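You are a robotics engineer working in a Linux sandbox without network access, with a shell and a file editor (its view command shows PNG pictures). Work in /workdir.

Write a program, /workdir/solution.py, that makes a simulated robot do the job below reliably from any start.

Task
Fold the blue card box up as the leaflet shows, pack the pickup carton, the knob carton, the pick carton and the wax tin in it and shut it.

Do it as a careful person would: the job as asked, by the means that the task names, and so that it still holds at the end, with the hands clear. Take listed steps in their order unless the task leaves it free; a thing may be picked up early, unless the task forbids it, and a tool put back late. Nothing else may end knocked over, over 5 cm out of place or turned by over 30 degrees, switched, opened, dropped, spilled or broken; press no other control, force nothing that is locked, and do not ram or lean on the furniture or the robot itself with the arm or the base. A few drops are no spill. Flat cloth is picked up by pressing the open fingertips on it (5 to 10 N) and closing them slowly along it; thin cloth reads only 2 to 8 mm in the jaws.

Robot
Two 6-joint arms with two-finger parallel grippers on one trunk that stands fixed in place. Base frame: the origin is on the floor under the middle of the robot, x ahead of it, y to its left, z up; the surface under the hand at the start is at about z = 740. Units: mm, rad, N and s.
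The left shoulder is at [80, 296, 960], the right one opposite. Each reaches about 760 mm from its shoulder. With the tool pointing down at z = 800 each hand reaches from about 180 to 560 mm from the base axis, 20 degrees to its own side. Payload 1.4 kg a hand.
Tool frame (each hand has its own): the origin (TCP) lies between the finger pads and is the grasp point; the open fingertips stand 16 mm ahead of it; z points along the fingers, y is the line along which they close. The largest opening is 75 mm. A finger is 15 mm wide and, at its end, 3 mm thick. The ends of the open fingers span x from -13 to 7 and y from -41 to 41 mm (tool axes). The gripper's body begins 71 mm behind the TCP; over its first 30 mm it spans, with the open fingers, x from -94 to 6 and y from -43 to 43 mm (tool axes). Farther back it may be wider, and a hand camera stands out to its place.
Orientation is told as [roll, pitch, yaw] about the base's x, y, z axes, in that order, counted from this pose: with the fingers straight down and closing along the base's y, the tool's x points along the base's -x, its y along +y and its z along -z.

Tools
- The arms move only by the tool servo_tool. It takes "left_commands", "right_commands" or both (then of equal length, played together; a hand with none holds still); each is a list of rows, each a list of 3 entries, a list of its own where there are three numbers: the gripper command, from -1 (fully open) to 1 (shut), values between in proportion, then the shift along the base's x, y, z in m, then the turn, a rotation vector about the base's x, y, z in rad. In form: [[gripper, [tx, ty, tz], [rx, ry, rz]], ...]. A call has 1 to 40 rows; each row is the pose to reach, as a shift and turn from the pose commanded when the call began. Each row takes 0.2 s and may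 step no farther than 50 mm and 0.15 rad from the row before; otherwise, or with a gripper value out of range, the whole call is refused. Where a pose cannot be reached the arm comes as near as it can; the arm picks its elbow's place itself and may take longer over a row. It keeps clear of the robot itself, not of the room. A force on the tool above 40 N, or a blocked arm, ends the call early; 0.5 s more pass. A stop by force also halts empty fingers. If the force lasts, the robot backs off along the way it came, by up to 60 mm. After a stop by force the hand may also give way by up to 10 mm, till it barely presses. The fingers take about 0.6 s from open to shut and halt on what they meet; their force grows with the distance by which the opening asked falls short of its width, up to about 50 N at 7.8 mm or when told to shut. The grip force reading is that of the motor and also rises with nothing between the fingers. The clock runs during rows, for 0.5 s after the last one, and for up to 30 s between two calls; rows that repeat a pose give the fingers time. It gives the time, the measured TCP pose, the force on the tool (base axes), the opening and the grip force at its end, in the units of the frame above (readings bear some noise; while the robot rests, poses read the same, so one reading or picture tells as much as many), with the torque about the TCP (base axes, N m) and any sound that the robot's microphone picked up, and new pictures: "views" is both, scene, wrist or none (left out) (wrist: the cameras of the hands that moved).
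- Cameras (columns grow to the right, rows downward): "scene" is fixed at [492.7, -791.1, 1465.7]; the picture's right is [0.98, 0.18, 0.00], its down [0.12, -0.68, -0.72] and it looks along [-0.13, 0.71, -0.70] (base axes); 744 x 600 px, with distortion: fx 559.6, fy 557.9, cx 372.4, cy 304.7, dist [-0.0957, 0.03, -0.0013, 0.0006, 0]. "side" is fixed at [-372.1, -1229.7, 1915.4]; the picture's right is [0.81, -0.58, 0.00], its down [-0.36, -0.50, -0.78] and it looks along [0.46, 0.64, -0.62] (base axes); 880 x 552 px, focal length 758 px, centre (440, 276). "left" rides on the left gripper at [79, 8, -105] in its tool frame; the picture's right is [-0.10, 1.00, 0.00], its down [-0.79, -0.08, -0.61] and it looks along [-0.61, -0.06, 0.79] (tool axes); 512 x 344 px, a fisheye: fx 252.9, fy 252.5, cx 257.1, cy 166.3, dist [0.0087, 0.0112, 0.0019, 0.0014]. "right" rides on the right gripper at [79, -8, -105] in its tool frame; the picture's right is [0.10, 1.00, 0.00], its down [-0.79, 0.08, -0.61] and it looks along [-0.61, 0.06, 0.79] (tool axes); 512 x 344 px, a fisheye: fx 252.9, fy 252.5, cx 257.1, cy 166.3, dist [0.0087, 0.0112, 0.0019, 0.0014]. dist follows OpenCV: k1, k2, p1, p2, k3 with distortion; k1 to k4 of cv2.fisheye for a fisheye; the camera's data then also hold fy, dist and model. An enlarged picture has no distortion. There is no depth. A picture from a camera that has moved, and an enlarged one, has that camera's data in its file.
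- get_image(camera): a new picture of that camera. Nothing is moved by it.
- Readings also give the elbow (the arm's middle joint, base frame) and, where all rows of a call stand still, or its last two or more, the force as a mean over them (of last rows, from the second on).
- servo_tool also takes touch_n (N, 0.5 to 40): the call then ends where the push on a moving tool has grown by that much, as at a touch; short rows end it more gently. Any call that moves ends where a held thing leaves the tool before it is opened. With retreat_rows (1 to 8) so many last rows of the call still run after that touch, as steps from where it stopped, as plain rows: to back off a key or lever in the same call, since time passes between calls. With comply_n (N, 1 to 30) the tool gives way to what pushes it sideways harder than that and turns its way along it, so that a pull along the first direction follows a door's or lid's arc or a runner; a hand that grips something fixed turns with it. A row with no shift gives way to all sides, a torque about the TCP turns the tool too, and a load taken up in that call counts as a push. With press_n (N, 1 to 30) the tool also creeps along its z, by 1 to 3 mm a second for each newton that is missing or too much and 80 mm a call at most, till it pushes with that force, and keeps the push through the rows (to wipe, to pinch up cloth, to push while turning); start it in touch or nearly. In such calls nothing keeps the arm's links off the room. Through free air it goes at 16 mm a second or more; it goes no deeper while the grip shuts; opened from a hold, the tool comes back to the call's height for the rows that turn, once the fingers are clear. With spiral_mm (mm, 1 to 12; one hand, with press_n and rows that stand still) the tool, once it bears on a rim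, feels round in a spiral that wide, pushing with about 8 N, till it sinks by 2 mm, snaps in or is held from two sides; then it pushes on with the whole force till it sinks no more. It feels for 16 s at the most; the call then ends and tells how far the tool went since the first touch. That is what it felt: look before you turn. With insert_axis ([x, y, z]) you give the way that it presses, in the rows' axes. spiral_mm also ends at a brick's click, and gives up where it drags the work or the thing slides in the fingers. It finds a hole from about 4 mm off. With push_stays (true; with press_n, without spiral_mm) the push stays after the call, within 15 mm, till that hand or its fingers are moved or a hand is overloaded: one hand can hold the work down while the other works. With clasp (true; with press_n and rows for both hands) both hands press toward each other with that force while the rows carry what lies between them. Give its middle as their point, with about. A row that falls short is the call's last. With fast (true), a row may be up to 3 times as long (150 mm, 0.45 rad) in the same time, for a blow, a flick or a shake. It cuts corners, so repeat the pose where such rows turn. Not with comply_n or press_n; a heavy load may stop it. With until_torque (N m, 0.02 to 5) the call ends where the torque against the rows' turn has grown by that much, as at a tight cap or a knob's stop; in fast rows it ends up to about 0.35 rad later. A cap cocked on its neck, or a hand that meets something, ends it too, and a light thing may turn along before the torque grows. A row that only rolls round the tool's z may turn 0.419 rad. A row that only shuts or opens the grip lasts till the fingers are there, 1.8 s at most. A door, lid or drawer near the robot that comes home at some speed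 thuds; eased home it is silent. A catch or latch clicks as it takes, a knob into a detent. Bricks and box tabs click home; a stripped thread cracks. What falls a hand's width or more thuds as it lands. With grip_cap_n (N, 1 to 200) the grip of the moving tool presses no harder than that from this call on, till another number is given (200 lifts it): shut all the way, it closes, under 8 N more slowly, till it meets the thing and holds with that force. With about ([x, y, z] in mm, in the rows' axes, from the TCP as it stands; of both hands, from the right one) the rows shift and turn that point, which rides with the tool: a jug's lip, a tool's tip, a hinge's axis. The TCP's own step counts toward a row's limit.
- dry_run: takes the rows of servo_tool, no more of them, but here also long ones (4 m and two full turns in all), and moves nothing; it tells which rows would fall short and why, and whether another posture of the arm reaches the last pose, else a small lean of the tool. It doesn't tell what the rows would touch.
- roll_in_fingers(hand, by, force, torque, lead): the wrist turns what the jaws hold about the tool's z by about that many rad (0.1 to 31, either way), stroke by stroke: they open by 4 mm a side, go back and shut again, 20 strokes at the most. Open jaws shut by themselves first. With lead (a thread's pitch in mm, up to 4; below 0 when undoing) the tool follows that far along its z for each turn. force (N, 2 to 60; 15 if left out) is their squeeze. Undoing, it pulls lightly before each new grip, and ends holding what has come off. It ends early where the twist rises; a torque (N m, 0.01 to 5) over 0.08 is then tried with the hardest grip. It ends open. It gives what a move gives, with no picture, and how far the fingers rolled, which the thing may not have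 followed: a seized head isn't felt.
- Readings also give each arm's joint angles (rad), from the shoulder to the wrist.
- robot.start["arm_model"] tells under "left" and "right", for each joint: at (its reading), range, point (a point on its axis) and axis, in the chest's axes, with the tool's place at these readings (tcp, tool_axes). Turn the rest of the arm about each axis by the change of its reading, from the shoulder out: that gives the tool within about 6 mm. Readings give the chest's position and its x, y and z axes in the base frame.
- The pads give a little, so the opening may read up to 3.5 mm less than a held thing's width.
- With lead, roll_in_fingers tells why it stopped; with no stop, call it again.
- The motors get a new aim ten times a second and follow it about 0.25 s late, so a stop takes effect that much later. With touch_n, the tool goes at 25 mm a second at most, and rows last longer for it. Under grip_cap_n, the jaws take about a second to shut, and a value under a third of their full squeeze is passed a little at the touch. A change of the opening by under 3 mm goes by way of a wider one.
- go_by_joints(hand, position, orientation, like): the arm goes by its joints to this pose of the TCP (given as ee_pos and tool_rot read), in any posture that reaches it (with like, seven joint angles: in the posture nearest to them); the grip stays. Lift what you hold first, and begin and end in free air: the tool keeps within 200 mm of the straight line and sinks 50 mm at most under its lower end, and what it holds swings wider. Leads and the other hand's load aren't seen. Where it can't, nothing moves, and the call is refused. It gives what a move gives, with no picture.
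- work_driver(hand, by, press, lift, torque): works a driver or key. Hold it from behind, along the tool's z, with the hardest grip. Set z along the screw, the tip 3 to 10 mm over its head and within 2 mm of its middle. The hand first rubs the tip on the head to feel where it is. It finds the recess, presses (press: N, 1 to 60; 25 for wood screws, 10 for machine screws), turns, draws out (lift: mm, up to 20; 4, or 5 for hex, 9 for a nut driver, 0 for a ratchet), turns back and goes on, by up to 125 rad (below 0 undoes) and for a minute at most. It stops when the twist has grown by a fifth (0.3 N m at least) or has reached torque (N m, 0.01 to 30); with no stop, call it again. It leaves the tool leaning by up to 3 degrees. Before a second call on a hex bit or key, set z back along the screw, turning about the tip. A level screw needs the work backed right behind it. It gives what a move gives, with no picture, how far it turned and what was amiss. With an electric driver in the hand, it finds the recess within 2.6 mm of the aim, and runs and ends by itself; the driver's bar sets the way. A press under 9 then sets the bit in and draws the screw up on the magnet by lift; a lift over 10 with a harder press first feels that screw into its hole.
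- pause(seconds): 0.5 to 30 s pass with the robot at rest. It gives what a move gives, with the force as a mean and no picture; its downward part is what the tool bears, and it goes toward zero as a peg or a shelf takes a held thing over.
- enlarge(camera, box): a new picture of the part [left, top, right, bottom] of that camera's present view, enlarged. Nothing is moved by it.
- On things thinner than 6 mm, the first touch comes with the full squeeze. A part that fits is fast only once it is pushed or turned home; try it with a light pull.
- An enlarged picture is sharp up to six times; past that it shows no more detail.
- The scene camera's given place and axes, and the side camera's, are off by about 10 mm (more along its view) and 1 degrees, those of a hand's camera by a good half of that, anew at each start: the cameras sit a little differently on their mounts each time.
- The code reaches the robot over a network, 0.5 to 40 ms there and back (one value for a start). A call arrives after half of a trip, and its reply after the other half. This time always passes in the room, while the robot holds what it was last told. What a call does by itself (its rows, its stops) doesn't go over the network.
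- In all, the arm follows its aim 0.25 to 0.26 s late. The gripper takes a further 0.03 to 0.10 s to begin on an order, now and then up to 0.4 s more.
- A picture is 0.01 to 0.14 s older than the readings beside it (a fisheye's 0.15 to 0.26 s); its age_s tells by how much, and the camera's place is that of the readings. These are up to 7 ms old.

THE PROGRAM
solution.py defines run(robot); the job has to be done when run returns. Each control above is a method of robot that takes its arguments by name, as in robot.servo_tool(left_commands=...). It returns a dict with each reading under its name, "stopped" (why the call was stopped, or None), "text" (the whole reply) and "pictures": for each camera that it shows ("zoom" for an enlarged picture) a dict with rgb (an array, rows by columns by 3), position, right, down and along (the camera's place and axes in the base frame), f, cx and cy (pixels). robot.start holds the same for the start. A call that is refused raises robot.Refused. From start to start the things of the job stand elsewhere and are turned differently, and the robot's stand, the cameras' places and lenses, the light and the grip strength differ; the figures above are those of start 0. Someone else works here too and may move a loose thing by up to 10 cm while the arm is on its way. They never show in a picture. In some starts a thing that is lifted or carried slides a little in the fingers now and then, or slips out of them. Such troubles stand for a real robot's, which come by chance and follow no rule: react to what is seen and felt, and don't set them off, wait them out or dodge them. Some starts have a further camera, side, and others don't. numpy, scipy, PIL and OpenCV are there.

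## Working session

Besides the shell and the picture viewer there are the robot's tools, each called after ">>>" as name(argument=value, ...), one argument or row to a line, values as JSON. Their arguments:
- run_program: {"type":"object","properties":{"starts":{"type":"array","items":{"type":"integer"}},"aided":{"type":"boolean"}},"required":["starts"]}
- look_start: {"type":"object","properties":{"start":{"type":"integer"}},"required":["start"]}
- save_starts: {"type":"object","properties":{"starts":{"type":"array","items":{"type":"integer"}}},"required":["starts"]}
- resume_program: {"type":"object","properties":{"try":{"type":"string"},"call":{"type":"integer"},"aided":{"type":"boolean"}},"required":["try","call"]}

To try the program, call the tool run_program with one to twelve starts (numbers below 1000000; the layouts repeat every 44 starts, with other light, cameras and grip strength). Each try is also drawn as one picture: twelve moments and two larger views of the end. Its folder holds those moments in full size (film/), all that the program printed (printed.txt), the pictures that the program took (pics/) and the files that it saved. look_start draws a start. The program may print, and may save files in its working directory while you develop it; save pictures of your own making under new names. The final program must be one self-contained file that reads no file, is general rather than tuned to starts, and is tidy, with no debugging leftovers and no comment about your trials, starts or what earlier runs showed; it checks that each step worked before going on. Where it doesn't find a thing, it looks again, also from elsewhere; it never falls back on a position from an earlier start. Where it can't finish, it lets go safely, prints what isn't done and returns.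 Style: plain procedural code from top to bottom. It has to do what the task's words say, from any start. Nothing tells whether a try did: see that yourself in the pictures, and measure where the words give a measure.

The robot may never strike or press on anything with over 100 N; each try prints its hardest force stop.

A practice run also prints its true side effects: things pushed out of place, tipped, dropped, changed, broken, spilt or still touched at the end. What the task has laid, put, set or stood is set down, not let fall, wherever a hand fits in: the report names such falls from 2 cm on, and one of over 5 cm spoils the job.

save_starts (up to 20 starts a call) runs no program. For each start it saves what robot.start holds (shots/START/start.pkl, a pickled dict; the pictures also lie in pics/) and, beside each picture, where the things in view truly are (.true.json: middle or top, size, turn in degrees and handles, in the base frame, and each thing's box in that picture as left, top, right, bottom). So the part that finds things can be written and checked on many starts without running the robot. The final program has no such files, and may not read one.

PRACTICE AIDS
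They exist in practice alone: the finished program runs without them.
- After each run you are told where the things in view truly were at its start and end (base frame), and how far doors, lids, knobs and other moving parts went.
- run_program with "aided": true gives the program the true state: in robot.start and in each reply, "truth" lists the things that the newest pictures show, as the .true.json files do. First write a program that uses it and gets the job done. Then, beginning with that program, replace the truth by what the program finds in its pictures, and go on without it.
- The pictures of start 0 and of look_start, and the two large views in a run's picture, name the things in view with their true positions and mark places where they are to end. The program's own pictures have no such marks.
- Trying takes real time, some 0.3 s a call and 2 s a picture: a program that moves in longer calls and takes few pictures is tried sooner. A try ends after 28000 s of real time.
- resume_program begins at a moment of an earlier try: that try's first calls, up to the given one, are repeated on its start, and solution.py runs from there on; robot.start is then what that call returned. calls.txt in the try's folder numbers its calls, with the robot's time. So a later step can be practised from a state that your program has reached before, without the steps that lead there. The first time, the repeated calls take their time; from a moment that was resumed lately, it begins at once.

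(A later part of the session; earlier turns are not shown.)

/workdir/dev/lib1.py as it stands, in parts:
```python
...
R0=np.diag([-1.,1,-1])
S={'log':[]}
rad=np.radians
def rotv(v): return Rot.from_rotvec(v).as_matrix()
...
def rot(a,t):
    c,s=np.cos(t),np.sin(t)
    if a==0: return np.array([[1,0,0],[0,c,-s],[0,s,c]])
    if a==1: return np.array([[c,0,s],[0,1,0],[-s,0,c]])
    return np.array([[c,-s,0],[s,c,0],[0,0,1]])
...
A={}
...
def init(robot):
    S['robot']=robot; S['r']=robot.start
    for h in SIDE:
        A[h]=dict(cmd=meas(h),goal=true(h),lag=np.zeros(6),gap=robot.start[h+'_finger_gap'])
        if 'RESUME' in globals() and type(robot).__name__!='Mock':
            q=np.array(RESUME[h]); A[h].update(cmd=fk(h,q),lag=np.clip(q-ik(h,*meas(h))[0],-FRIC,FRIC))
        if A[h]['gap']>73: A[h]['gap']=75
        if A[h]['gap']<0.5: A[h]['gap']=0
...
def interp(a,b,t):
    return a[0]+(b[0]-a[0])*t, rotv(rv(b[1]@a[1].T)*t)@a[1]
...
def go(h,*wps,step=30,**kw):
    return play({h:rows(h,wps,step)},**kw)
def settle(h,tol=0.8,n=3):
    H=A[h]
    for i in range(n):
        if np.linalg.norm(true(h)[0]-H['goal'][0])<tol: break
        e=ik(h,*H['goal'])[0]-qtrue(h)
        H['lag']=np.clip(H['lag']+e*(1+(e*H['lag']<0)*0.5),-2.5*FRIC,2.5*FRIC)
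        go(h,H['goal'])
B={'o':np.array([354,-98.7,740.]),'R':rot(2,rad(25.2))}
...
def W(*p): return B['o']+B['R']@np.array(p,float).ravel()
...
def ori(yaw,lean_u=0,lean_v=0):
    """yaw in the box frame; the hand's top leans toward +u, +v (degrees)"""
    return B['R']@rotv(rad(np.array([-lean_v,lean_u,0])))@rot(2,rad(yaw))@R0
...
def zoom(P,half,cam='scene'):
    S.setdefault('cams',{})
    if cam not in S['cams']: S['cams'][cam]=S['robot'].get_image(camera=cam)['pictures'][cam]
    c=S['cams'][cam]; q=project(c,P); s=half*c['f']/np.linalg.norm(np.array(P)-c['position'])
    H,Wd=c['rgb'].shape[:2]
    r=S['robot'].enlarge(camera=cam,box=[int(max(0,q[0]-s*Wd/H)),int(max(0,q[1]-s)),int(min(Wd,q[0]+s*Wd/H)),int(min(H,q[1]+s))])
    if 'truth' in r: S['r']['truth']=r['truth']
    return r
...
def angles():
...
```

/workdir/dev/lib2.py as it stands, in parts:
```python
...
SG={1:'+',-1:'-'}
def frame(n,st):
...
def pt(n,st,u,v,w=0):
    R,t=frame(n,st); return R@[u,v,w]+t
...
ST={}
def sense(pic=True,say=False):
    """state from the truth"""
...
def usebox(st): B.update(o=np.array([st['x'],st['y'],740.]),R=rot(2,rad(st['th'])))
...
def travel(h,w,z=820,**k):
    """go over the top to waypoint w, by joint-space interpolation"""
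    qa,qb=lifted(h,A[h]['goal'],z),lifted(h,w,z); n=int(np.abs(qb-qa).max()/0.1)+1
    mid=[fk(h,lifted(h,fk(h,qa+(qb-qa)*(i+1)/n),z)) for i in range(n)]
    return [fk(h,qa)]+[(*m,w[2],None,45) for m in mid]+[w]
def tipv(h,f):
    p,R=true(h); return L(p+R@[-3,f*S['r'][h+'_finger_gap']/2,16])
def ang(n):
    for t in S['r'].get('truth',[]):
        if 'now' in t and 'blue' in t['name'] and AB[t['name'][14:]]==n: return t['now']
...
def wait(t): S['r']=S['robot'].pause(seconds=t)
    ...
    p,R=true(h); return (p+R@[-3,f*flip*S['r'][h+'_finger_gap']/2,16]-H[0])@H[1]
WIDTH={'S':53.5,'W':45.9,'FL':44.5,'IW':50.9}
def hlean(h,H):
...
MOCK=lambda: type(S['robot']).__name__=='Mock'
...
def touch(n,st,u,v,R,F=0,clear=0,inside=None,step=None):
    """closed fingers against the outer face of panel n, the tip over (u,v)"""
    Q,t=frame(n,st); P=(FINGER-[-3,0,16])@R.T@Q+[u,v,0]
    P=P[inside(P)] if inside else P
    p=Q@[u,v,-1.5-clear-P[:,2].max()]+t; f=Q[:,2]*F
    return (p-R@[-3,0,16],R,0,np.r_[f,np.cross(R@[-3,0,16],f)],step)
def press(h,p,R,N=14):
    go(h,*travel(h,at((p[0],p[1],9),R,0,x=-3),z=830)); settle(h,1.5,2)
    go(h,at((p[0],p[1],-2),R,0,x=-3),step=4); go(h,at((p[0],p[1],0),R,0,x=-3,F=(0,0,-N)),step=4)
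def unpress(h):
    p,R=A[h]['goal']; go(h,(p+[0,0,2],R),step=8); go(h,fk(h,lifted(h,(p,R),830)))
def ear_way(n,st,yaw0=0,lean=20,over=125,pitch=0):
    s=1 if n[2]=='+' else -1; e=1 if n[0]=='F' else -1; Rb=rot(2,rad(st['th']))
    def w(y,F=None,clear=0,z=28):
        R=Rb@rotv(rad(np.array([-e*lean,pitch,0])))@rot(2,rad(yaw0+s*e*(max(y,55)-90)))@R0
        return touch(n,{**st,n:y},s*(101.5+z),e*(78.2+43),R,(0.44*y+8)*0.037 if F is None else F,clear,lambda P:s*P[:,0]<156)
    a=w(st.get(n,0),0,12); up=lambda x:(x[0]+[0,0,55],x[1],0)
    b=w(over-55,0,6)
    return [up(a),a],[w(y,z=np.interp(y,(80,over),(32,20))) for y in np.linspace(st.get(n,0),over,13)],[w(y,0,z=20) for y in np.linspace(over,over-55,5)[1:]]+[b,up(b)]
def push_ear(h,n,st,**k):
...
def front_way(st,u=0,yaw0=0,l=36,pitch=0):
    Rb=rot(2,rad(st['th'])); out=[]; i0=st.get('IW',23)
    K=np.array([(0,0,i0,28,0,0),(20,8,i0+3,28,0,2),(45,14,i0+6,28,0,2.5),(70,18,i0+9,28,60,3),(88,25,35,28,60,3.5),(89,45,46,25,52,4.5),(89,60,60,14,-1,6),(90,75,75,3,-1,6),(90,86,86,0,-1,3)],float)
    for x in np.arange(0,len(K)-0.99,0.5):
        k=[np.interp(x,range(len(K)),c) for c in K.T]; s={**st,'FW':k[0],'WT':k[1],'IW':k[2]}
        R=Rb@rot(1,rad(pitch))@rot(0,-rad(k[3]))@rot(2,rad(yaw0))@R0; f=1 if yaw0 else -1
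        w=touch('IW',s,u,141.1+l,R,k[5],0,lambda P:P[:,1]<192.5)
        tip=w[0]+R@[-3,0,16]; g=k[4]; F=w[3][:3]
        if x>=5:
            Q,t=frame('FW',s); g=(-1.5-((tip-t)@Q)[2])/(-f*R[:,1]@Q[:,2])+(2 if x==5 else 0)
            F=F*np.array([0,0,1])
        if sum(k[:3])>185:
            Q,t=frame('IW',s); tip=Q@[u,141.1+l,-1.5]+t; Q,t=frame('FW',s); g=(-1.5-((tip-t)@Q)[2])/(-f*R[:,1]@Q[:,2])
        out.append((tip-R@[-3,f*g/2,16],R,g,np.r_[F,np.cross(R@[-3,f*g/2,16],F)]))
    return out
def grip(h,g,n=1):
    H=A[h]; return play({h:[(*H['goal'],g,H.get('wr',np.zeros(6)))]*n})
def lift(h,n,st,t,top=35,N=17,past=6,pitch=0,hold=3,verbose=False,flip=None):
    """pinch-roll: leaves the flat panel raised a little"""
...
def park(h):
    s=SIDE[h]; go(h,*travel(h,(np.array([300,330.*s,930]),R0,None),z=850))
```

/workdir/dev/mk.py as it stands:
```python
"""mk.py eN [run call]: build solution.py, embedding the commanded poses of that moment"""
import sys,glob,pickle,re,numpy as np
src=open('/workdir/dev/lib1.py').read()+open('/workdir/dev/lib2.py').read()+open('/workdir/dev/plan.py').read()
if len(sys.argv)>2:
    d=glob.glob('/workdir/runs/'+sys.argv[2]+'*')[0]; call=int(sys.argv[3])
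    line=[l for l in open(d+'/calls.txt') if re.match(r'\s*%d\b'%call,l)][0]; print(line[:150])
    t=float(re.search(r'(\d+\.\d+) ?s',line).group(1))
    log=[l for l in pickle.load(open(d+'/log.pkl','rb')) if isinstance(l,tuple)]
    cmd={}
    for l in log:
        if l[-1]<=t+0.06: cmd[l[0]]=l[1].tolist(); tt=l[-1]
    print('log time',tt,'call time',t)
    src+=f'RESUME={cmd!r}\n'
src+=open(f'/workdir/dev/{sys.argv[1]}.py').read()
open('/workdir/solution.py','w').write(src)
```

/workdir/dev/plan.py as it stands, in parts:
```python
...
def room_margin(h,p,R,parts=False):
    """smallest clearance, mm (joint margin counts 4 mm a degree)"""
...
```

>>> run_program(
  starts=[0],
  aided=true,
)

```text
start 0: the program ran to its end; ended at 262 s after 130 calls; force stops 0; side effects: order box is still touched; picture: runs/046_start0/film.png
truly, at the start (base frame, mm): blue card box middle [354.0, -99.0, 741.0], turned -155.0 degrees; pickup carton middle [388.0, 181.0, 753.0], turned -76.0 degrees; blue card box inside top [355.0, -100.0, 743.0], turned -155.0 degrees; knob carton middle [244.0, 146.0, 752.0], turned -35.0 degrees; pick carton middle [293.0, 256.0, 749.0], turned 123.0 degrees; wax tin middle [518.0, 220.0, 749.0], turned 92.0 degrees; blue card box right front ear middle [192.0, -56.0, 741.0], turned to -0.0 degrees (shut 90.0, open 0.0); blue card box right side middle [238.0, -153.0, 741.0], turned to -0.0 degrees (shut 90.0, open 0.0); blue card box front wall middle [308.0, -1.0, 741.0], turned to -0.0 degrees (shut 90.0, open 0.0); blue card box wall top middle [295.0, 26.0, 741.0], turned to 0.0 degrees (shut 90.0, open 0.0); new roller middle [338.0, 360.0, 758.0], turned -70.0 degrees; blue card box inner wall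 middle [283.0, 53.0, 741.0], turned to 0.0 degrees (shut 90.0, open 0.0); blue card box right back ear middle [284.0, -250.0, 741.0], turned to 0.0 degrees (shut 90.0, open 0.0); blue card box back wall middle [400.0, -196.0, 741.0], turned to -0.0 degrees (shut 90.0, open 0.0); crank middle [353.0, 485.0, 805.0], turned -90.0 degrees; blue card box left front ear middle [424.0, 53.0, 741.0], turned to -0.0 degrees (shut 90.0, open 0.0)
truly, at the end (base frame, mm): blue card box middle [380.0, -105.0, 741.0], turned 172.0 degrees; pickup carton middle [388.0, 181.0, 753.0], turned -76.0 degrees; blue card box inside top [380.0, -107.0, 743.0], turned 172.0 degrees; knob carton middle [244.0, 146.0, 752.0], turned -35.0 degrees; pick carton middle [293.0, 256.0, 749.0], turned 123.0 degrees; wax tin middle [518.0, 220.0, 749.0], turned 92.0 degrees; blue card box right front ear middle [320.0, -8.0, 768.0], turned to 72.7 degrees (shut 90.0, open 0.0); blue card box back wall middle [364.0, -212.0, 741.0], turned to 0.1 degrees (shut 90.0, open 0.0); blue card box left side middle [486.0, -121.0, 768.0], turned to 77.4 degrees (shut 90.0, open 0.0); blue card box right side middle [279.0, -90.0, 768.0], turned to 89.6 degrees (shut 90.0, open 0.0); blue card box front wall middle [396.0, 2.0, 741.0], turned to -0.0 degrees (shut 90.0, open 0.0); blue card box wall top middle [400.0, 31.0, 742.0], turned to 0.0 degrees (shut 90.0, open 0.0); blue card box inner wall middle [404.0, 59.0, 749.0], turned to 15.9 degrees (shut 90.0, open 0.0); blue card box left back ear middle [477.0, -228.0, 766.0], turned to -13.0 degrees (shut 90.0, open 0.0); blue card box left front ear middle [473.0, -29.0, 773.0], turned to 68.8 degrees (shut 90.0, open 0.0); blue card box right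 back ear middle [246.0, -188.0, 768.0], turned to -38.4 degrees (shut 90.0, open 0.0)
truly, parts that move: blue card box right front ear turns from 90 (shut) to 0 (open) degrees: -0 at the start, -73.7 to 128.3 on the way, 72.7 at the end; blue card box right side turns from 90 (shut) to 0 (open) degrees: -0 at the start, -0 to 159.6 on the way, 89.6 at the end; blue card box front wall turns from 90 (shut) to 0 (open) degrees: -0 at the start, -0.2 to 0.7 on the way, -0 at the end; blue card box wall top turns from 90 (shut) to 0 (open) degrees: 0 at the start, -0.8 to 5.8 on the way, 0 at the end; blue card box inner wall turns from 90 (shut) to 0 (open) degrees: 0 at the start, -0.3 to 36.9 on the way, 15.9 at the end; blue card box right back ear turns from 90 (shut) to 0 (open) degrees: 0 at the start, -73.6 to 0.5 on the way, -38.4 at the end; blue card box back wall turns from 90 (shut) to 0 (open) degrees: -0 at the start, -0.4 to 0.2 on the way, 0.1 at the end; blue card box left front ear turns from 90 (shut) to 0 (open) degrees: -0 at the start, -29.3 to 128.7 on the way, 68.8 at the end
top:g48.6 f7.9 l34.0 o[36.6 27.9] i[-3.7  0.7] e37.6
plan S+ 24 right 0 1 0 (-65, 50) [ 14.8 -21.2 -96.6]
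start:g68.0 f0.1 l-0.0 o[61.  2.] i[-7.   2.1] e14.9
over:g30.3 f1.3 l0.2 o[-34.5  15.3] i[-64.8  15.2] e146.6
done | S+86.5 FE+-13.1 BE+-13.1
top:g49.5 f9.7 l34.4 o[42.3 28. ] i[1.4 0. ] e38.3
plan S- 19 left 45 -1 0 (65, -50) [-14.8  21.2 -96.6]
start:g68.0 f0.0 l0.0 o[60.8  2.4] i[-7.2  2.4] e16.2
0:g62.5 f2.3 l-0.3 o[44.  13.9] i[-18.5  14.2] e28.0
4:g40.9 f2.3 l1.3 o[31.3 28.4] i[-9.6 27.5] e41.1
8:g30.4 f1.8 l-0.5 o[-5.5 43.6] i[-35.9  43.9] e85.2
12:g30.4 f1.4 l-2.4 o[-35.9  31.3] i[-66.3  32.5] e129.3
16:g30.4 f0.7 l-1.1 o[-39.5  20.1] i[-69.9  20.7] e143.3
over:g30.4 f1.0 l-0.7 o[-39.3  18.2] i[-69.7  18.6] e146.1
over:g30.4 f0.9 l-0.8 o[-39.8  17.4] i[-70.2  17.8] e147.4
over:g30.3 f0.4 l-1.0 o[-39.8  16.8] i[-70.1  17.3] e148.8
done | box[7. 5. 1.] -3 t0 S+86.1 BE+-13.0 S-92.5 FE--38.6 BE--38.5 FE+-13.1
top:g47.1 f9.9 l38.4 o[34.4 30.6] i[-2.5  1.4] e36.9
ST x=380 y=-105 th=-8 FE-=-38 S-=92 IW=16 BE-=-38 FE+=-13 S+=86 BE+=-13
over | FE+121.9 S+78.0 S-92.3 IW15.9 BE+-13.0 BE--38.5 FE--38.5
done | FE+68.8 S+77.4 S-92.3 IW15.9 BE+-13.0 BE--38.4 FE--38.5
over | FE-126.5 S-89.8 S+77.4 IW15.9 BE+-13.0 FE+68.8 BE--38.4
done | FE-72.7 S+77.4 S-89.6 IW15.9 BE+-13.0 FE+68.8 BE--38.4
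ST x=380 y=-105 th=-8 FE-=73 S-=90 IW=16 BE-=-38 FE+=69 S+=77 BE+=-13
```

```bash
cd /workdir && tail -3 runs/046_start0/calls.txt && python3 - <<'EOF'
s=open('dev/lib2.py').read()
s=s.replace("(88,25,35,28,60,3.5),(89,45,46,25,52,4.5),(89,60,60,14,-1,6),(90,75,75,3,-1,6),(90,86,86,0,-1,3)]","(88,15,45,28,60,4.5),(89,25,66,25,52,8),(89,40,80,14,-1,10),(90,60,90,3,-1,10),(90,82,90,0,-1,6)]")
open('dev/lib2.py','w').write(s)
EOF
cat > dev/e14.py <<'EOF'
def run(robot):
    init(robot); h='left'; st=sense(False)
    if MOCK():
        st=dict(x=380,y=-105,th=-8,IW=16); usebox(st); press('right',(0,-25),ori(0,0,-20))
    W_=front_way(st,u=0)
    a=W_[0]; a0=(a[0]+B['R']@[0,10,3],a[1],0)
    go(h,*travel(h,(a0[0]+[0,0,40],a[1],0),z=830),a0); settle(h,2,1)
    def pr(i): print(i,tipv(h,-1)[1:],tipv(h,1)[1:],S['r'][h+'_finger_force'],round(S['r'][h+'_wrist_force'][2]),*[f'{n}{ang(n)}' for n in ('FW','WT','IW','FE+','FE-','S+','S-')])
    go(h,*W_[:6],step=10)
    for i,w in enumerate(W_[6:],6):
        go(h,w,step=10); pr(i)
        if i%2==0: zoom(W(0,70,40),110)
    grip(h,0,5); pr('shut'); zoom(W(0,70,40),110)
    grip(h,50,3); p,R=A[h]['goal']; go(h,(p+[0,0,90],R)); unpress('right'); park('right'); sense(say=True)
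EOF
python3 dev/mk.py e14 046 130 && python3 dev/mock.py | grep -E 'plan|mock|tight|LIMIT|Error'
```

```text
128 257.8 s pause
129 261.5 s servo_tool
130 261.5 s enlarge
130 261.5 s enlarge

log time 261.5 call time 261.5
mock ok 25 calls 32 s
tight (call: arms, body) {24: (-2, 99), 25: (-5, 99)}
```

```bash
cd /workdir && sed -i "s/unpress('right'); park('right')/park(h); unpress('right'); park('right')/" dev/e14.py && python3 dev/mk.py e14 046 130 && python3 dev/mock.py | grep -E 'plan|mock|tight|LIMIT|Error'
```

```text
130 261.5 s enlarge

log time 261.5 call time 261.5
mock ok 26 calls 36 s
tight (call: arms, body) {}
```

>>> resume_program(
  try="runs/046_start0",
  call=130,
  aided=true,
)

```text
start 0: the program ran to its end; ended at 292 s after 30 calls; force stops 0; side effects: none; picture: runs/047_start0/film.png
truly, at the start (base frame, mm): blue card box middle [354.0, -99.0, 741.0], turned -155.0 degrees; pickup carton middle [388.0, 181.0, 753.0], turned -76.0 degrees; blue card box inside top [355.0, -100.0, 743.0], turned -155.0 degrees; knob carton middle [244.0, 146.0, 752.0], turned -35.0 degrees; pick carton middle [293.0, 256.0, 749.0], turned 123.0 degrees; wax tin middle [518.0, 220.0, 749.0], turned 92.0 degrees; blue card box right front ear middle [192.0, -56.0, 741.0], turned to -0.0 degrees (shut 90.0, open 0.0); blue card box right side middle [238.0, -153.0, 741.0], turned to -0.0 degrees (shut 90.0, open 0.0); blue card box front wall middle [308.0, -1.0, 741.0], turned to -0.0 degrees (shut 90.0, open 0.0); blue card box wall top middle [295.0, 26.0, 741.0], turned to 0.0 degrees (shut 90.0, open 0.0); new roller middle [338.0, 360.0, 758.0], turned -70.0 degrees; blue card box inner wall middle [283.0, 53.0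, 741.0], turned to 0.0 degrees (shut 90.0, open 0.0); blue card box right back ear middle [284.0, -250.0, 741.0], turned to 0.0 degrees (shut 90.0, open 0.0); blue card box back wall middle [400.0, -196.0, 741.0], turned to -0.0 degrees (shut 90.0, open 0.0); crank middle [353.0, 485.0, 805.0], turned -90.0 degrees; blue card box left front ear middle [424.0, 53.0, 741.0], turned to -0.0 degrees (shut 90.0, open 0.0)
truly, at the end (base frame, mm): blue card box middle [380.0, -105.0, 741.0], turned 172.0 degrees; pickup carton middle [388.0, 181.0, 753.0], turned -76.0 degrees; blue card box inside top [379.0, -107.0, 743.0], turned 172.0 degrees; knob carton middle [244.0, 146.0, 752.0], turned -35.0 degrees; pick carton middle [293.0, 256.0, 749.0], turned 123.0 degrees; wax tin middle [518.0, 220.0, 749.0], turned 92.0 degrees; new roller middle [338.0, 360.0, 758.0], turned -70.0 degrees; blue card box lid middle [349.0, -314.0, 742.0], turned to -0.1 degrees (shut 90.0, open 0.0); crank middle [353.0, 485.0, 805.0], turned -90.0 degrees; blue card box right lid wing middle [232.0, -300.0, 742.0], turned to 0.1 degrees (shut 90.0, open 0.0); blue card box lid flap middle [334.0, -412.0, 742.0], turned to 0.0 degrees (shut 90.0, open 0.0); blue card box right back ear middle [244.0, -188.0, 766.0], turned to -38.4 degrees (shut 90.0, open 0.0); red thumb nut middle [353.0, 520.0, 813.0], turned -90.0 degrees; small black nut middle [376.0, 487.0, 779.0], turned -90.0 degrees; blue card box back wall middle [364.0, -213.0, 742.0], turned to 0.0 degrees (shut 90.0, open 0.0); white spacer middle [353.0, 520.0, 802.0], turned -93.0 degrees
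truly, parts that move: blue card box right front ear turns from 90 (shut) to 0 (open) degrees: -0 at the start, -73.7 to 128.3 on the way, 82 at the end; blue card box right side turns from 90 (shut) to 0 (open) degrees: -0 at the start, -0 to 159.6 on the way, 83.6 at the end; blue card box front wall turns from 90 (shut) to 0 (open) degrees: -0 at the start, -0.2 to 91.2 on the way, 50.1 at the end; blue card box wall top turns from 90 (shut) to 0 (open) degrees: 0 at the start, -0.8 to 15.1 on the way, 1.9 at the end; blue card box inner wall turns from 90 (shut) to 0 (open) degrees: 0 at the start, -0.3 to 119.2 on the way, 66.1 at the end; blue card box right back ear turns from 90 (shut) to 0 (open) degrees: 0 at the start, -73.6 to 0.5 on the way, -38.4 at the end; blue card box back wall turns from 90 (shut) to 0 (open) degrees: -0 at the start, -0.4 to 0.2 on the way, 0 at the end; blue card box left front ear turns from 90 (shut) to 0 (open) degrees: -0 at the start, -29.3 to 128.7 on the way, 81.9 at the end
6 [86.1 95.8] [138.8  67.6] 0.1 2 FW71.1 WT8.7 IW29.2 FE+83.1 FE-86.0 S+73.8 S-82.6
7 [64.2 90.3] [116.8  61.7] 0.0 3 FW85.9 WT8.1 IW28.7 FE+88.3 FE-88.9 S+73.8 S-82.6
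8 [51.  80.7] [103.8  52.8] 0.1 5 FW90.9 WT13.0 IW36.4 FE+94.1 FE-93.5 S+75.0 S-82.5
9 [46.6 72.1] [96.8 47.4] 0.8 5 FW91.0 WT15.1 IW49.8 FE+94.9 FE-94.8 S+76.2 S-82.5
10 [46.  62.7] [88.2 43.4] 2.2 7 FW90.4 WT11.7 IW69.7 FE+93.4 FE-90.8 S+77.1 S-82.6
11 [45.5 57.1] [85.5 42.5] 1.4 10 FW90.6 WT10.0 IW81.0 FE+93.3 FE-91.1 S+78.0 S-82.6
12 [44.9 54. ] [82.5 43.9] 1.0 13 FW91.2 WT10.1 IW84.8 FE+94.0 FE-96.9 S+78.7 S-82.5
13 [46.  51.2] [80.  45.3] 3.3 14 FW90.9 WT8.5 IW92.2 FE+92.7 FE-94.0 S+79.6 S-82.6
14 [52.1 47.3] [80.3 45.1] 8.9 11 FW89.8 WT7.3 IW105.6 FE+89.6 FE-89.7 S+81.0 S-82.6
15 [55.  46.5] [79.7 45. ] 18.5 10 FW89.9 WT7.2 IW110.0 FE+89.6 FE-89.9 S+81.5 S-82.6
16 [58.6 46.4] [79.7 45.4] 32.7 9 FW90.1 WT7.7 IW114.5 FE+89.7 FE-89.9 S+82.2 S-82.7
shut [61.7 46.3] [79.7 45.6] 50.1 9 FW89.9 WT8.8 IW119.1 FE+89.6 FE-89.6 S+83.3 S-83.4
ST x=380 y=-105 th=-8 FE-=73 S+=77 S-=90 IW=16 BE+=-13 FE+=69 BE-=-38
```

```bash
cd /workdir && python3 dev/mont.py last '*zoom' 3 520 0.75 2:8
```

```text
/workdir/runs/047_start0 6
```

View /tmp/m.png

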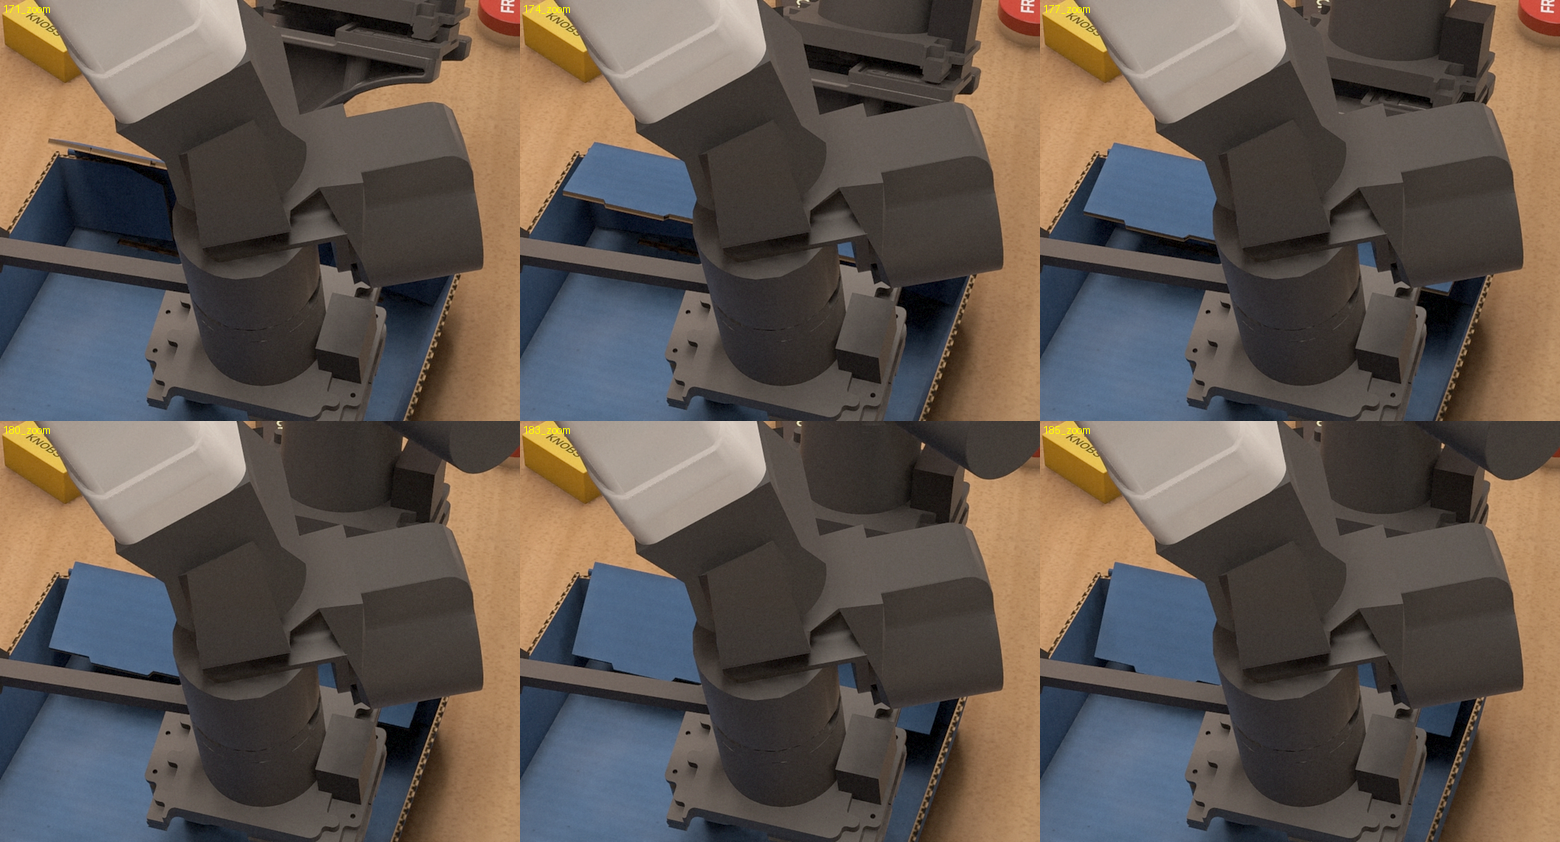

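```bash
cd /workdir && sed -n 88,112p runs/046_start0/calls.txt | tr '\n' ';' && python3 - <<'EOF'
s=open('dev/lib2.py').read()
s=s.replace("WIDTH={'S':53.5,","WIDTH={'WT':57.5,'S':53.5,")
a=s.index("    K=np.array([(0,0,i0"); b=s.index("\n",a)
s=s[:a]+"    K=np.array([(0,i0,0,28,0,0),(20,i0+4,5,28,0,2),(45,i0+6,7,28,0,2.5),(70,i0+6,7,28,60,3),(88,30,8,28,60,4.5),(90,60,10,25,52,6),(90,88,12,20,-1,9),(90,88,40,10,-1,10),(90,88,65,3,-1,10),(90,88,86,0,-1,6)],float)"+s[b:]
s=s.replace("i0=st.get('IW',23)","i0=st.get('WT',16)")
s+='''def nudge(h,s,st,pitch):
    n='S'+SG[s]; R=rot(2,rad(st['th']))@rotv(rad(np.array([-20,pitch,0])))@R0
    w=lambda y,F,clear=0: touch(n,{**st,n:y},s*(101.5+40),55,R,F,clear,lambda P:s*P[:,0]<155)
    a=w(75,0,6); up=(a[0]+[0,0,40],R,0)
    go(h,*travel(h,up,z=830),a); go(h,w(85,1),w(95,3),step=6); print('nudge',angles()); wait(1); go(h,w(90,0),a,up,step=10); print('after',angles())
'''
open('dev/lib2.py','w').write(s)
EOF
cat > dev/e16.py <<'EOF'
def run(robot):
    init(robot); h='right'; st=sense(False)
    if MOCK(): ST.update(x=380,y=-105,th=-8); ST['S+']=ST['S-']=88; st=sense()
    lift(h,'WT',st,0,top=40); st=sense(say=True)
    press(h,(0,-25),ori(0,0,-20)); st=sense(); h='left'
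    for s in (1,-1):
        push_ear(h,'FE'+SG[s],st,pitch=-20 if s>0 else 10,over=145); nudge(h,s,st,-20 if s>0 else -10)
    st=sense(say=True)
    W_=front_way(st,u=0)
    a=W_[0]; a0=(a[0]+B['R']@[0,10,3],a[1],0)
    go(h,*travel(h,(a0[0]+[0,0,40],a[1],0),z=830),a0); settle(h,2,1)
    def pr(i): print(i,tipv(h,-1)[1:],tipv(h,1)[1:],S['r'][h+'_finger_force'],round(S['r'][h+'_wrist_force'][2]),*[f'{n}{ang(n)}' for n in ('FW','WT','IW','FE+','FE-','S+','S-')])
    go(h,*W_[:6],step=10)
    for i,w in enumerate(W_[6:],6):
        go(h,w,step=10); pr(i)
        if i%3==0: zoom(W(0,70,40),110)
    grip(h,0,5); pr('shut'); zoom(W(0,70,40),110)
    grip(h,50,3); p,R=A[h]['goal']; go(h,(p+[0,0,90],R)); park(h); unpress('right'); park('right'); sense(say=True)
EOF
```

```text
88 178.3 s servo_tool;89 179.6 s servo_tool;90 184.4 s servo_tool;91 184.4 s enlarge;92 189.8 s servo_tool;93 190.5 s servo_tool;94 191.2 s servo_tool;95 192.0 s servo_tool;96 193.1 s servo_tool;97 194.9 s servo_tool;98 195.6 s servo_tool;99 196.5 s servo_tool;100 197.8 s servo_tool;101 199.0 s servo_tool;102 200.3 s servo_tool;103 201.0 s servo_tool;104 202.2 s servo_tool;105 203.0 s servo_tool;106 207.9 s servo_tool;107 211.5 s pause;108 213.2 s servo_tool;109 214.1 s servo_tool;110 214.2 s enlarge;111 217.5 s servo_tool;112 218.2 s servo_tool;
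```

```bash
cd /workdir && python3 dev/mk.py e16 046 91 && python3 dev/mock.py | grep -E 'plan|mock|tight|LIMIT|Error'
```

```text
91 184.4 s enlarge

log time 184.4 call time 184.4
mock ok 63 calls 104 s
tight (call: arms, body) {38: (86, -12), 39: (81, -12), 40: (85, -12)}
```

```bash
cd /workdir && cat dev/coll.py && cat > /tmp/t.py <<'EOF'
exec(open('/workdir/dev/lib1.py').read()+open('/workdir/dev/lib2.py').read()+open('/workdir/dev/plan.py').read())
st={'x':380,'y':-105,'th':-8,'S+':88,'S-':88}
for pitch in (10,20):
  a,b,c=ear_way('FE-',st,pitch=pitch,over=145)
  for w in a+b[::3]+c[-1:]: print(pitch,w[0],room_margin('left',*w[:2],True)[0])
EOF
python3 /tmp/t.py
```

```text
def frames(h,q):
    s=SIDE[h]; d=np.asarray(q)-Q_REF
    R1=rot(2,-s*d[0]); P2=np.array([60,300.*s,960])+R1@[20,0,0]
    R2=R1@rot(1,d[1]); P3=P2+R2@[0,0,264]
    R3=R2@rot(1,d[2]); P4=P3+R3@[245,0,60]
    R4=R3@rot(1,d[3]); P5=P4+R4@[0,0,-74]
    R5=R4@rot(0,s*d[4]); R6=R5@rot(2,s*d[5])
    return [(P2,R2),(P3,R3),(P4,R4),(P5,R5),(P5+R6@[-44,0,-166.3],R6@R0)]
FI,SC,SR,FS=pickle.load(open('/workdir/dev/spheres.pkl','rb'))
def balls(h,pose):
    F=frames(h,ik(h,*pose)[0]); c=SC+(37.5*FS)[:,None]*[0,1,0]
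    return np.array([F[i][0]+F[i][1]@x for i,x in zip(FI,c)])
def clearance(l,r):
    return (np.linalg.norm(balls('left',l)[:,None]-balls('right',r),axis=-1)-SR[:,None]-SR).min()
def body_clear(h,pose):
    b=balls(h,pose); d=np.maximum(np.maximum([-200,-480,845]-b,b-[160,480,905]),0)
    return (np.linalg.norm(d,axis=1)-SR).min()
10 [230.3  42.4 838. ] [198.4  55.3 129.2 303.2]
10 [230.3  42.4 783. ] [188.4   8.9  74.2 271.6]
10 [247.8  39.9 787.6] [206.6  25.7  78.8 260. ]
10 [303.1  37.9 789.5] [197.8  77.5  80.7 214.3]
10 [331.4   3.6 790.4] [168.9  95.1  84.4 192.2]
10 [330.8 -21.9 784.6] [157.9  98.3  93.  192.3]
10 [315.8 -41.7 776.7] [168.2 118.8  91.9 228.3]
10 [334.   -2.8 841.3] [125.9 111.4 140.9 220.1]
20 [228.6  42.6 837.5] [156.8  53.6 117.4 273.5]
20 [228.6  42.6 782.5] [200.2  31.1  62.4 241.9]
20 [240.3  40.9 786.9] [188.9  43.5  66.8 234. ]
20 [300.9  42.4 789. ] [145.3 100.8  68.9 181.6]
20 [334.1   3.5 790.2] [107.3 123.7  69.3 154.9]
20 [333.6 -22.1 784.4] [ 92.9 124.5  74.1 163.5]
20 [318.1 -42.3 776.3] [105.7 141.5  82.9 198.4]
20 [336.8  -2.9 841.1] [ 65.3 139.3 123.3 184.6]
```

```bash
cd /workdir && sed -i "s/R=rot(2,rad(st\['th'\]))@rotv(rad(np.array(\[-20,pitch,0\])))@R0/R=rot(2,rad(st['th']))@rotv(rad(np.array([-20,pitch,0])))@rot(2,rad(0 if s>0 else -90))@R0/" dev/lib2.py && sed -i 's/-20 if s>0 else -10)/-15 if s>0 else 0)/' dev/e16.py && python3 dev/mk.py e16 046 91 && python3 dev/mock.py | grep -E 'plan|mock|tight|LIMIT|Error'
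```

```text
91 184.4 s enlarge

log time 184.4 call time 184.4
LIMIT left [517.8 -63.5 827. ] [33.4 79.5 13.1 64.3 79.4 27.9] -0.06
mock FAILED at call 29
tight (call: arms, body) {}
```

```bash
cd /workdir && sed -i 's/-15 if s>0 else 0)/-22 if s>0 else 0)/' dev/e16.py && python3 dev/mk.py e16 046 91 && python3 dev/mock.py | grep -E 'plan|mock|tight|LIMIT|Error'
```

```text
91 184.4 s enlarge

log time 184.4 call time 184.4
mock ok 63 calls 108 s
tight (call: arms, body) {}
```

>>> resume_program(
  try="runs/046_start0",
  call=91,
  aided=true,
)

```text
start 0: the program ran to its end; ended at 321 s after 76 calls; force stops 0; side effects: none; picture: runs/048_start0/film.png
truly, at the start (base frame, mm): blue card box middle [354.0, -99.0, 741.0], turned -155.0 degrees; pickup carton middle [388.0, 181.0, 753.0], turned -76.0 degrees; blue card box inside top [355.0, -100.0, 743.0], turned -155.0 degrees; knob carton middle [244.0, 146.0, 752.0], turned -35.0 degrees; pick carton middle [293.0, 256.0, 749.0], turned 123.0 degrees; wax tin middle [518.0, 220.0, 749.0], turned 92.0 degrees; blue card box right front ear middle [192.0, -56.0, 741.0], turned to -0.0 degrees (shut 90.0, open 0.0); blue card box right side middle [238.0, -153.0, 741.0], turned to -0.0 degrees (shut 90.0, open 0.0); blue card box front wall middle [308.0, -1.0, 741.0], turned to -0.0 degrees (shut 90.0, open 0.0); blue card box wall top middle [295.0, 26.0, 741.0], turned to 0.0 degrees (shut 90.0, open 0.0); new roller middle [338.0, 360.0, 758.0], turned -70.0 degrees; blue card box inner wall middle [283.0, 53.0, 741.0], turned to 0.0 degrees (shut 90.0, open 0.0); blue card box right back ear middle [284.0, -250.0, 741.0], turned to 0.0 degrees (shut 90.0, open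 0.0); blue card box back wall middle [400.0, -196.0, 741.0], turned to -0.0 degrees (shut 90.0, open 0.0); crank middle [353.0, 485.0, 805.0], turned -90.0 degrees; blue card box left front ear middle [424.0, 53.0, 741.0], turned to -0.0 degrees (shut 90.0, open 0.0)
truly, at the end (base frame, mm): blue card box middle [380.0, -103.0, 742.0], turned 172.0 degrees; pickup carton middle [388.0, 181.0, 753.0], turned -76.0 degrees; blue card box inside top [380.0, -105.0, 743.0], turned 172.0 degrees; knob carton middle [244.0, 146.0, 752.0], turned -35.0 degrees; pick carton middle [293.0, 256.0, 749.0], turned 123.0 degrees; wax tin middle [518.0, 220.0, 749.0], turned 92.0 degrees; new roller middle [338.0, 360.0, 758.0], turned -70.0 degrees; blue card box lid middle [350.0, -312.0, 742.0], turned to -0.1 degrees (shut 90.0, open 0.0); blue card box right lid wing middle [233.0, -298.0, 742.0], turned to 0.1 degrees (shut 90.0, open 0.0); crank middle [353.0, 485.0, 805.0], turned -90.0 degrees; blue card box lid flap middle [335.0, -409.0, 742.0], turned to 0.0 degrees (shut 90.0, open 0.0); blue card box right back ear middle [248.0, -186.0, 769.0], turned to -38.4 degrees (shut 90.0, open 0.0); red thumb nut middle [353.0, 520.0, 813.0], turned -90.0 degrees; small black nut middle [376.0, 487.0, 779.0], turned -90.0 degrees; blue card box back wall middle [364.0, -210.0, 742.0], turned to 0.0 degrees (shut 90.0, open 0.0); white spacer middle [353.0, 520.0, 802.0], turned -93.0 degrees
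truly, parts that move: blue card box right front ear turns from 90 (shut) to 0 (open) degrees: -0 at the start, -73.7 to 151.7 on the way, 82.1 at the end; blue card box right side turns from 90 (shut) to 0 (open) degrees: -0 at the start, -0 to 159.6 on the way, 91.9 at the end; blue card box front wall turns from 90 (shut) to 0 (open) degrees: -0 at the start, -0.1 to 0.7 on the way, 0.1 at the end; blue card box wall top turns from 90 (shut) to 0 (open) degrees: 0 at the start, -4.8 to 12.4 on the way, -1.2 at the end; blue card box inner wall turns from 90 (shut) to 0 (open) degrees: 0 at the start, -0.3 to 31.8 on the way, 10.3 at the end; blue card box right back ear turns from 90 (shut) to 0 (open) degrees: 0 at the start, -73.6 to 0.5 on the way, -38.4 at the end; blue card box back wall turns from 90 (shut) to 0 (open) degrees: -0 at the start, -0.4 to 0.2 on the way, 0 at the end; blue card box left front ear turns from 90 (shut) to 0 (open) degrees: -0 at the start, -29.3 to 146.8 on the way, 84 at the end
top:g52.0 f3.4 l38.9 o[42.  33.8] i[1.5 1.1] e12.4
ST x=380 y=-103 th=-9 BE-=-38 IW=13 FE+=-13 FE-=-38 S-=92 S+=86
over | FE+144.8 S+76.6 S-92.3 BE--38.5 BE+-13.0 IW12.6 FE--38.5
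done | FE+84.1 S-92.3 S+76.7 IW12.6 BE--38.5 BE+-13.0 FE--38.5
nudge | box[0. 0. 1.] 1 t0 FE+84.1 S+92.0 S-92.3 BE+-13.0 BE--38.4 IW12.6 FE--38.5
after | box[0. 0. 1.] 1 t0 FE+84.1 S+86.8 S-92.3 BE+-13.0 BE--38.4 FE--38.5
over | box[0. 0. 1.] 1 t0 FE-144.2 S-83.5 S+86.8 BE+-13.0 FE+84.1 IW12.6 BE--38.4
done | box[0. 0. 1.] 1 t0 FE-82.1 S-83.6 S+86.8 IW12.6 BE+-12.9 FE+84.1 BE--38.4
nudge | box[0. 0. 1.] 1 t0 FE-82.1 S-92.0 S+86.8 BE+-12.9 FE+84.1 BE--38.4 IW12.6
after | box[0. 0. 1.] 1 t0 FE-82.1 S-92.0 S+86.8 BE+-12.9 FE+84.1 BE--38.4
ST x=380 y=-103 th=-8 BE-=-38 IW=13 FE+=84 FE-=82 S-=92 S+=87 BE+=-13
6 [ 98.6 100. ] [150.6  69.8] 0.1 -1 FW0.2 WT-1.5 IW10.3 FE+84.1 FE-82.1 S+86.8 S-91.9
7 [73.7 99.2] [125.9  69.4] 0.1 0 FW0.2 WT-1.5 IW10.3 FE+84.1 FE-82.1 S+86.8 S-91.9
8 [53.  87.8] [105.8  59. ] 0.1 0 FW0.2 WT-1.5 IW10.3 FE+84.1 FE-82.1 S+86.8 S-91.9
9 [46.1 70. ] [96.8 45.8] 0.1 1 FW0.2 WT-1.5 IW10.3 FE+84.1 FE-82.1 S+86.8 S-91.9
10 [57.3 47. ] [101.4  31.1] 0.1 2 FW0.2 WT-1.5 IW10.3 FE+84.1 FE-82.1 S+86.8 S-91.9
11 [58.6 29.5] [103.5  16.2] 0.0 1 FW0.2 WT-1.5 IW10.3 FE+84.1 FE-82.1 S+86.8 S-91.9
12 [62.  13.7] [107.7   3.1] 0.0 2 FW0.2 WT-1.5 IW10.3 FE+84.1 FE-82.1 S+86.8 S-91.9
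13 [62.6  8.7] [105.1   2. ] 0.1 1 FW0.1 WT-1.2 IW10.3 FE+84.1 FE-82.1 S+86.8 S-91.9
14 [62.1  6. ] [99.8  2.5] 0.1 0 FW0.1 WT-1.2 IW10.3 FE+84.1 FE-82.1 S+86.8 S-91.9
15 [63.5  5.8] [95.4  4.2] 0.0 -1 FW0.1 WT-1.2 IW10.3 FE+84.1 FE-82.1 S+86.8 S-91.9
16 [64.3  8.4] [90.2  7.9] 0.1 1 FW0.1 WT-1.2 IW10.3 FE+84.1 FE-82.1 S+86.8 S-91.9
17 [65.8 13.7] [85.7 13.6] 0.1 1 FW0.1 WT-1.2 IW10.3 FE+84.1 FE-82.1 S+86.8 S-91.9
18 [71. 17.] [84.  17.2] 0.1 0 FW0.1 WT-1.2 IW10.3 FE+84.1 FE-82.1 S+86.8 S-91.9
shut [77.4 17.1] [77.4 17.1] 38.4 0 FW0.1 WT-1.2 IW10.3 FE+84.1 FE-82.1 S+86.8 S-91.9
ST x=380 y=-103 th=-8 BE-=-38 IW=13 FE+=84 FE-=82 S-=92 S+=87 BE+=-13
```

```bash
cd /workdir && sed -n 130,146p runs/048_start0/calls.txt | tr '\n' ';' && cat >> dev/lib2.py <<'EOF'
def front_way(st,u=0,yaw0=0,pitch=0):
    Rb=rot(2,rad(st['th'])); out=[]; i0=st.get('IW',15); f=1 if yaw0 else -1
    #            FW WT IW lean gap Fn Ft l
    K=np.array([(0,0,i0,28,0,0,0,48),(20,7,i0+12,28,0,2,0,40),(45,8,i0+14,28,0,3,0,36),(70,8,i0+14,28,0,3.5,0,28),(89,10,i0+16,28,60,6,1,17),
                (90,30,i0+18,25,60,10,3.5,18),(90,60,i0+18,18,56,10,3.5,22),(90,80,i0+20,8,46,10,3,26)],float)
    for x in np.arange(0,len(K)-0.99,0.5):
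        k=[np.interp(x,range(len(K)),c) for c in K.T]; s={**st,'FW':k[0],'WT':k[1],'IW':k[2]}
        R=Rb@rot(1,rad(pitch))@rot(0,-rad(k[3]))@rot(2,rad(yaw0))@R0
        w=touch('IW',s,u,141.1+k[7],R,k[5],0,lambda P:P[:,1]<192.5)
        tip=w[0]+R@[-3,0,16]; g=k[4]; Q,t=frame('IW',s); F=Q@[0,k[6],k[5]]
        if x>=4: tip=Q@[u,141.1+k[7],-1.5]+t
        out.append((tip-R@[-3,f*g/2,16],R,g,np.r_[F,np.cross(R@[-3,f*g/2,16],F)]))
    R=Rb@rot(1,rad(pitch))@rot(2,rad(yaw0))@R0
    down=lambda z,g,N: (pt('F',st,u,82.9,z)-R@[-3,-f*g/2,16],R,g,np.r_[0,0,-N,np.cross(R@[-3,0,16],[0,0,-N])])
    return out,down
def lean_on(h,F):
    p,R=A[h]['goal']; F=B['R']@np.array(F,float); return (p,R,None,np.r_[F,np.cross(R@[-3,0,16],F)])
EOF
cat > dev/e14.py <<'EOF'
def run(robot):
    init(robot); h='left'; st=sense(False)
    if MOCK():
        st=dict(x=380,y=-105,th=-8,IW=13); usebox(st); press('right',(0,-25),ori(0,0,-20))
    A['right']['wr']=lean_on('right',(0,0,-14))[3]
    W_,down=front_way(st,u=0)
    a=W_[0]; a0=(a[0]+B['R']@[0,10,0],a[1],0)
    go(h,*travel(h,(a0[0]+[0,0,40],a[1],0),z=830),a0); settle(h,2,1)
    def pr(i): print(i,tipv(h,-1)[1:],tipv(h,1)[1:],S['r'][h+'_finger_force'],np.round(S['r'][h+'_wrist_force'][1:]),*[f'{n}{ang(n)}' for n in ('FW','WT','IW','FE+','FE-','S+','S-')],angles()[:22] if 'box' in angles() else '')
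    pr('s'); go(h,*W_[:7],step=10); pr(6)
    go('right',lean_on('right',(0,3,-18)))
    for i,w in enumerate(W_[7:],7):
        go(h,w,step=10); pr(i)
    zoom(W(0,70,40),110)
    go('right',lean_on('right',(0,0,-14)))
    for z,N in ((40,12),(25,14),(12,14)): go(h,down(z,38,N),step=6); pr(z)
    zoom(W(0,70,40),110)
    go(h,down(14,38,2)); go(h,down(14,24,2),step=3); pr('24'); go(h,down(14,12,2),step=3); pr('12')
    grip(h,0,5); pr('shut'); zoom(W(0,70,40),110)
    grip(h,40,3); p,R=A[h]['goal']; go(h,(p+[0,0,90],R)); park(h); unpress('right'); park('right'); sense(say=True)
EOF
```

```text
130 263.0 s servo_tool;131 267.5 s pause;132 271.3 s servo_tool;133 277.4 s servo_tool;134 279.1 s servo_tool;135 280.6 s pause;136 282.5 s servo_tool;137 282.6 s enlarge;138 288.5 s servo_tool;139 289.3 s servo_tool;140 293.4 s servo_tool;141 294.3 s servo_tool;142 294.4 s enlarge;143 295.5 s servo_tool;144 296.6 s servo_tool;145 297.7 s servo_tool;146 297.7 s enlarge;
```

```bash
cd /workdir && python3 dev/mk.py e14 048 137 && python3 dev/mock.py | grep -E 'plan|mock|tight|LIMIT|Error'
```

```text
137 282.6 s enlarge

log time 282.5 call time 282.6
mock ok 31 calls 41 s
tight (call: arms, body) {22: (6, 97)}
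```

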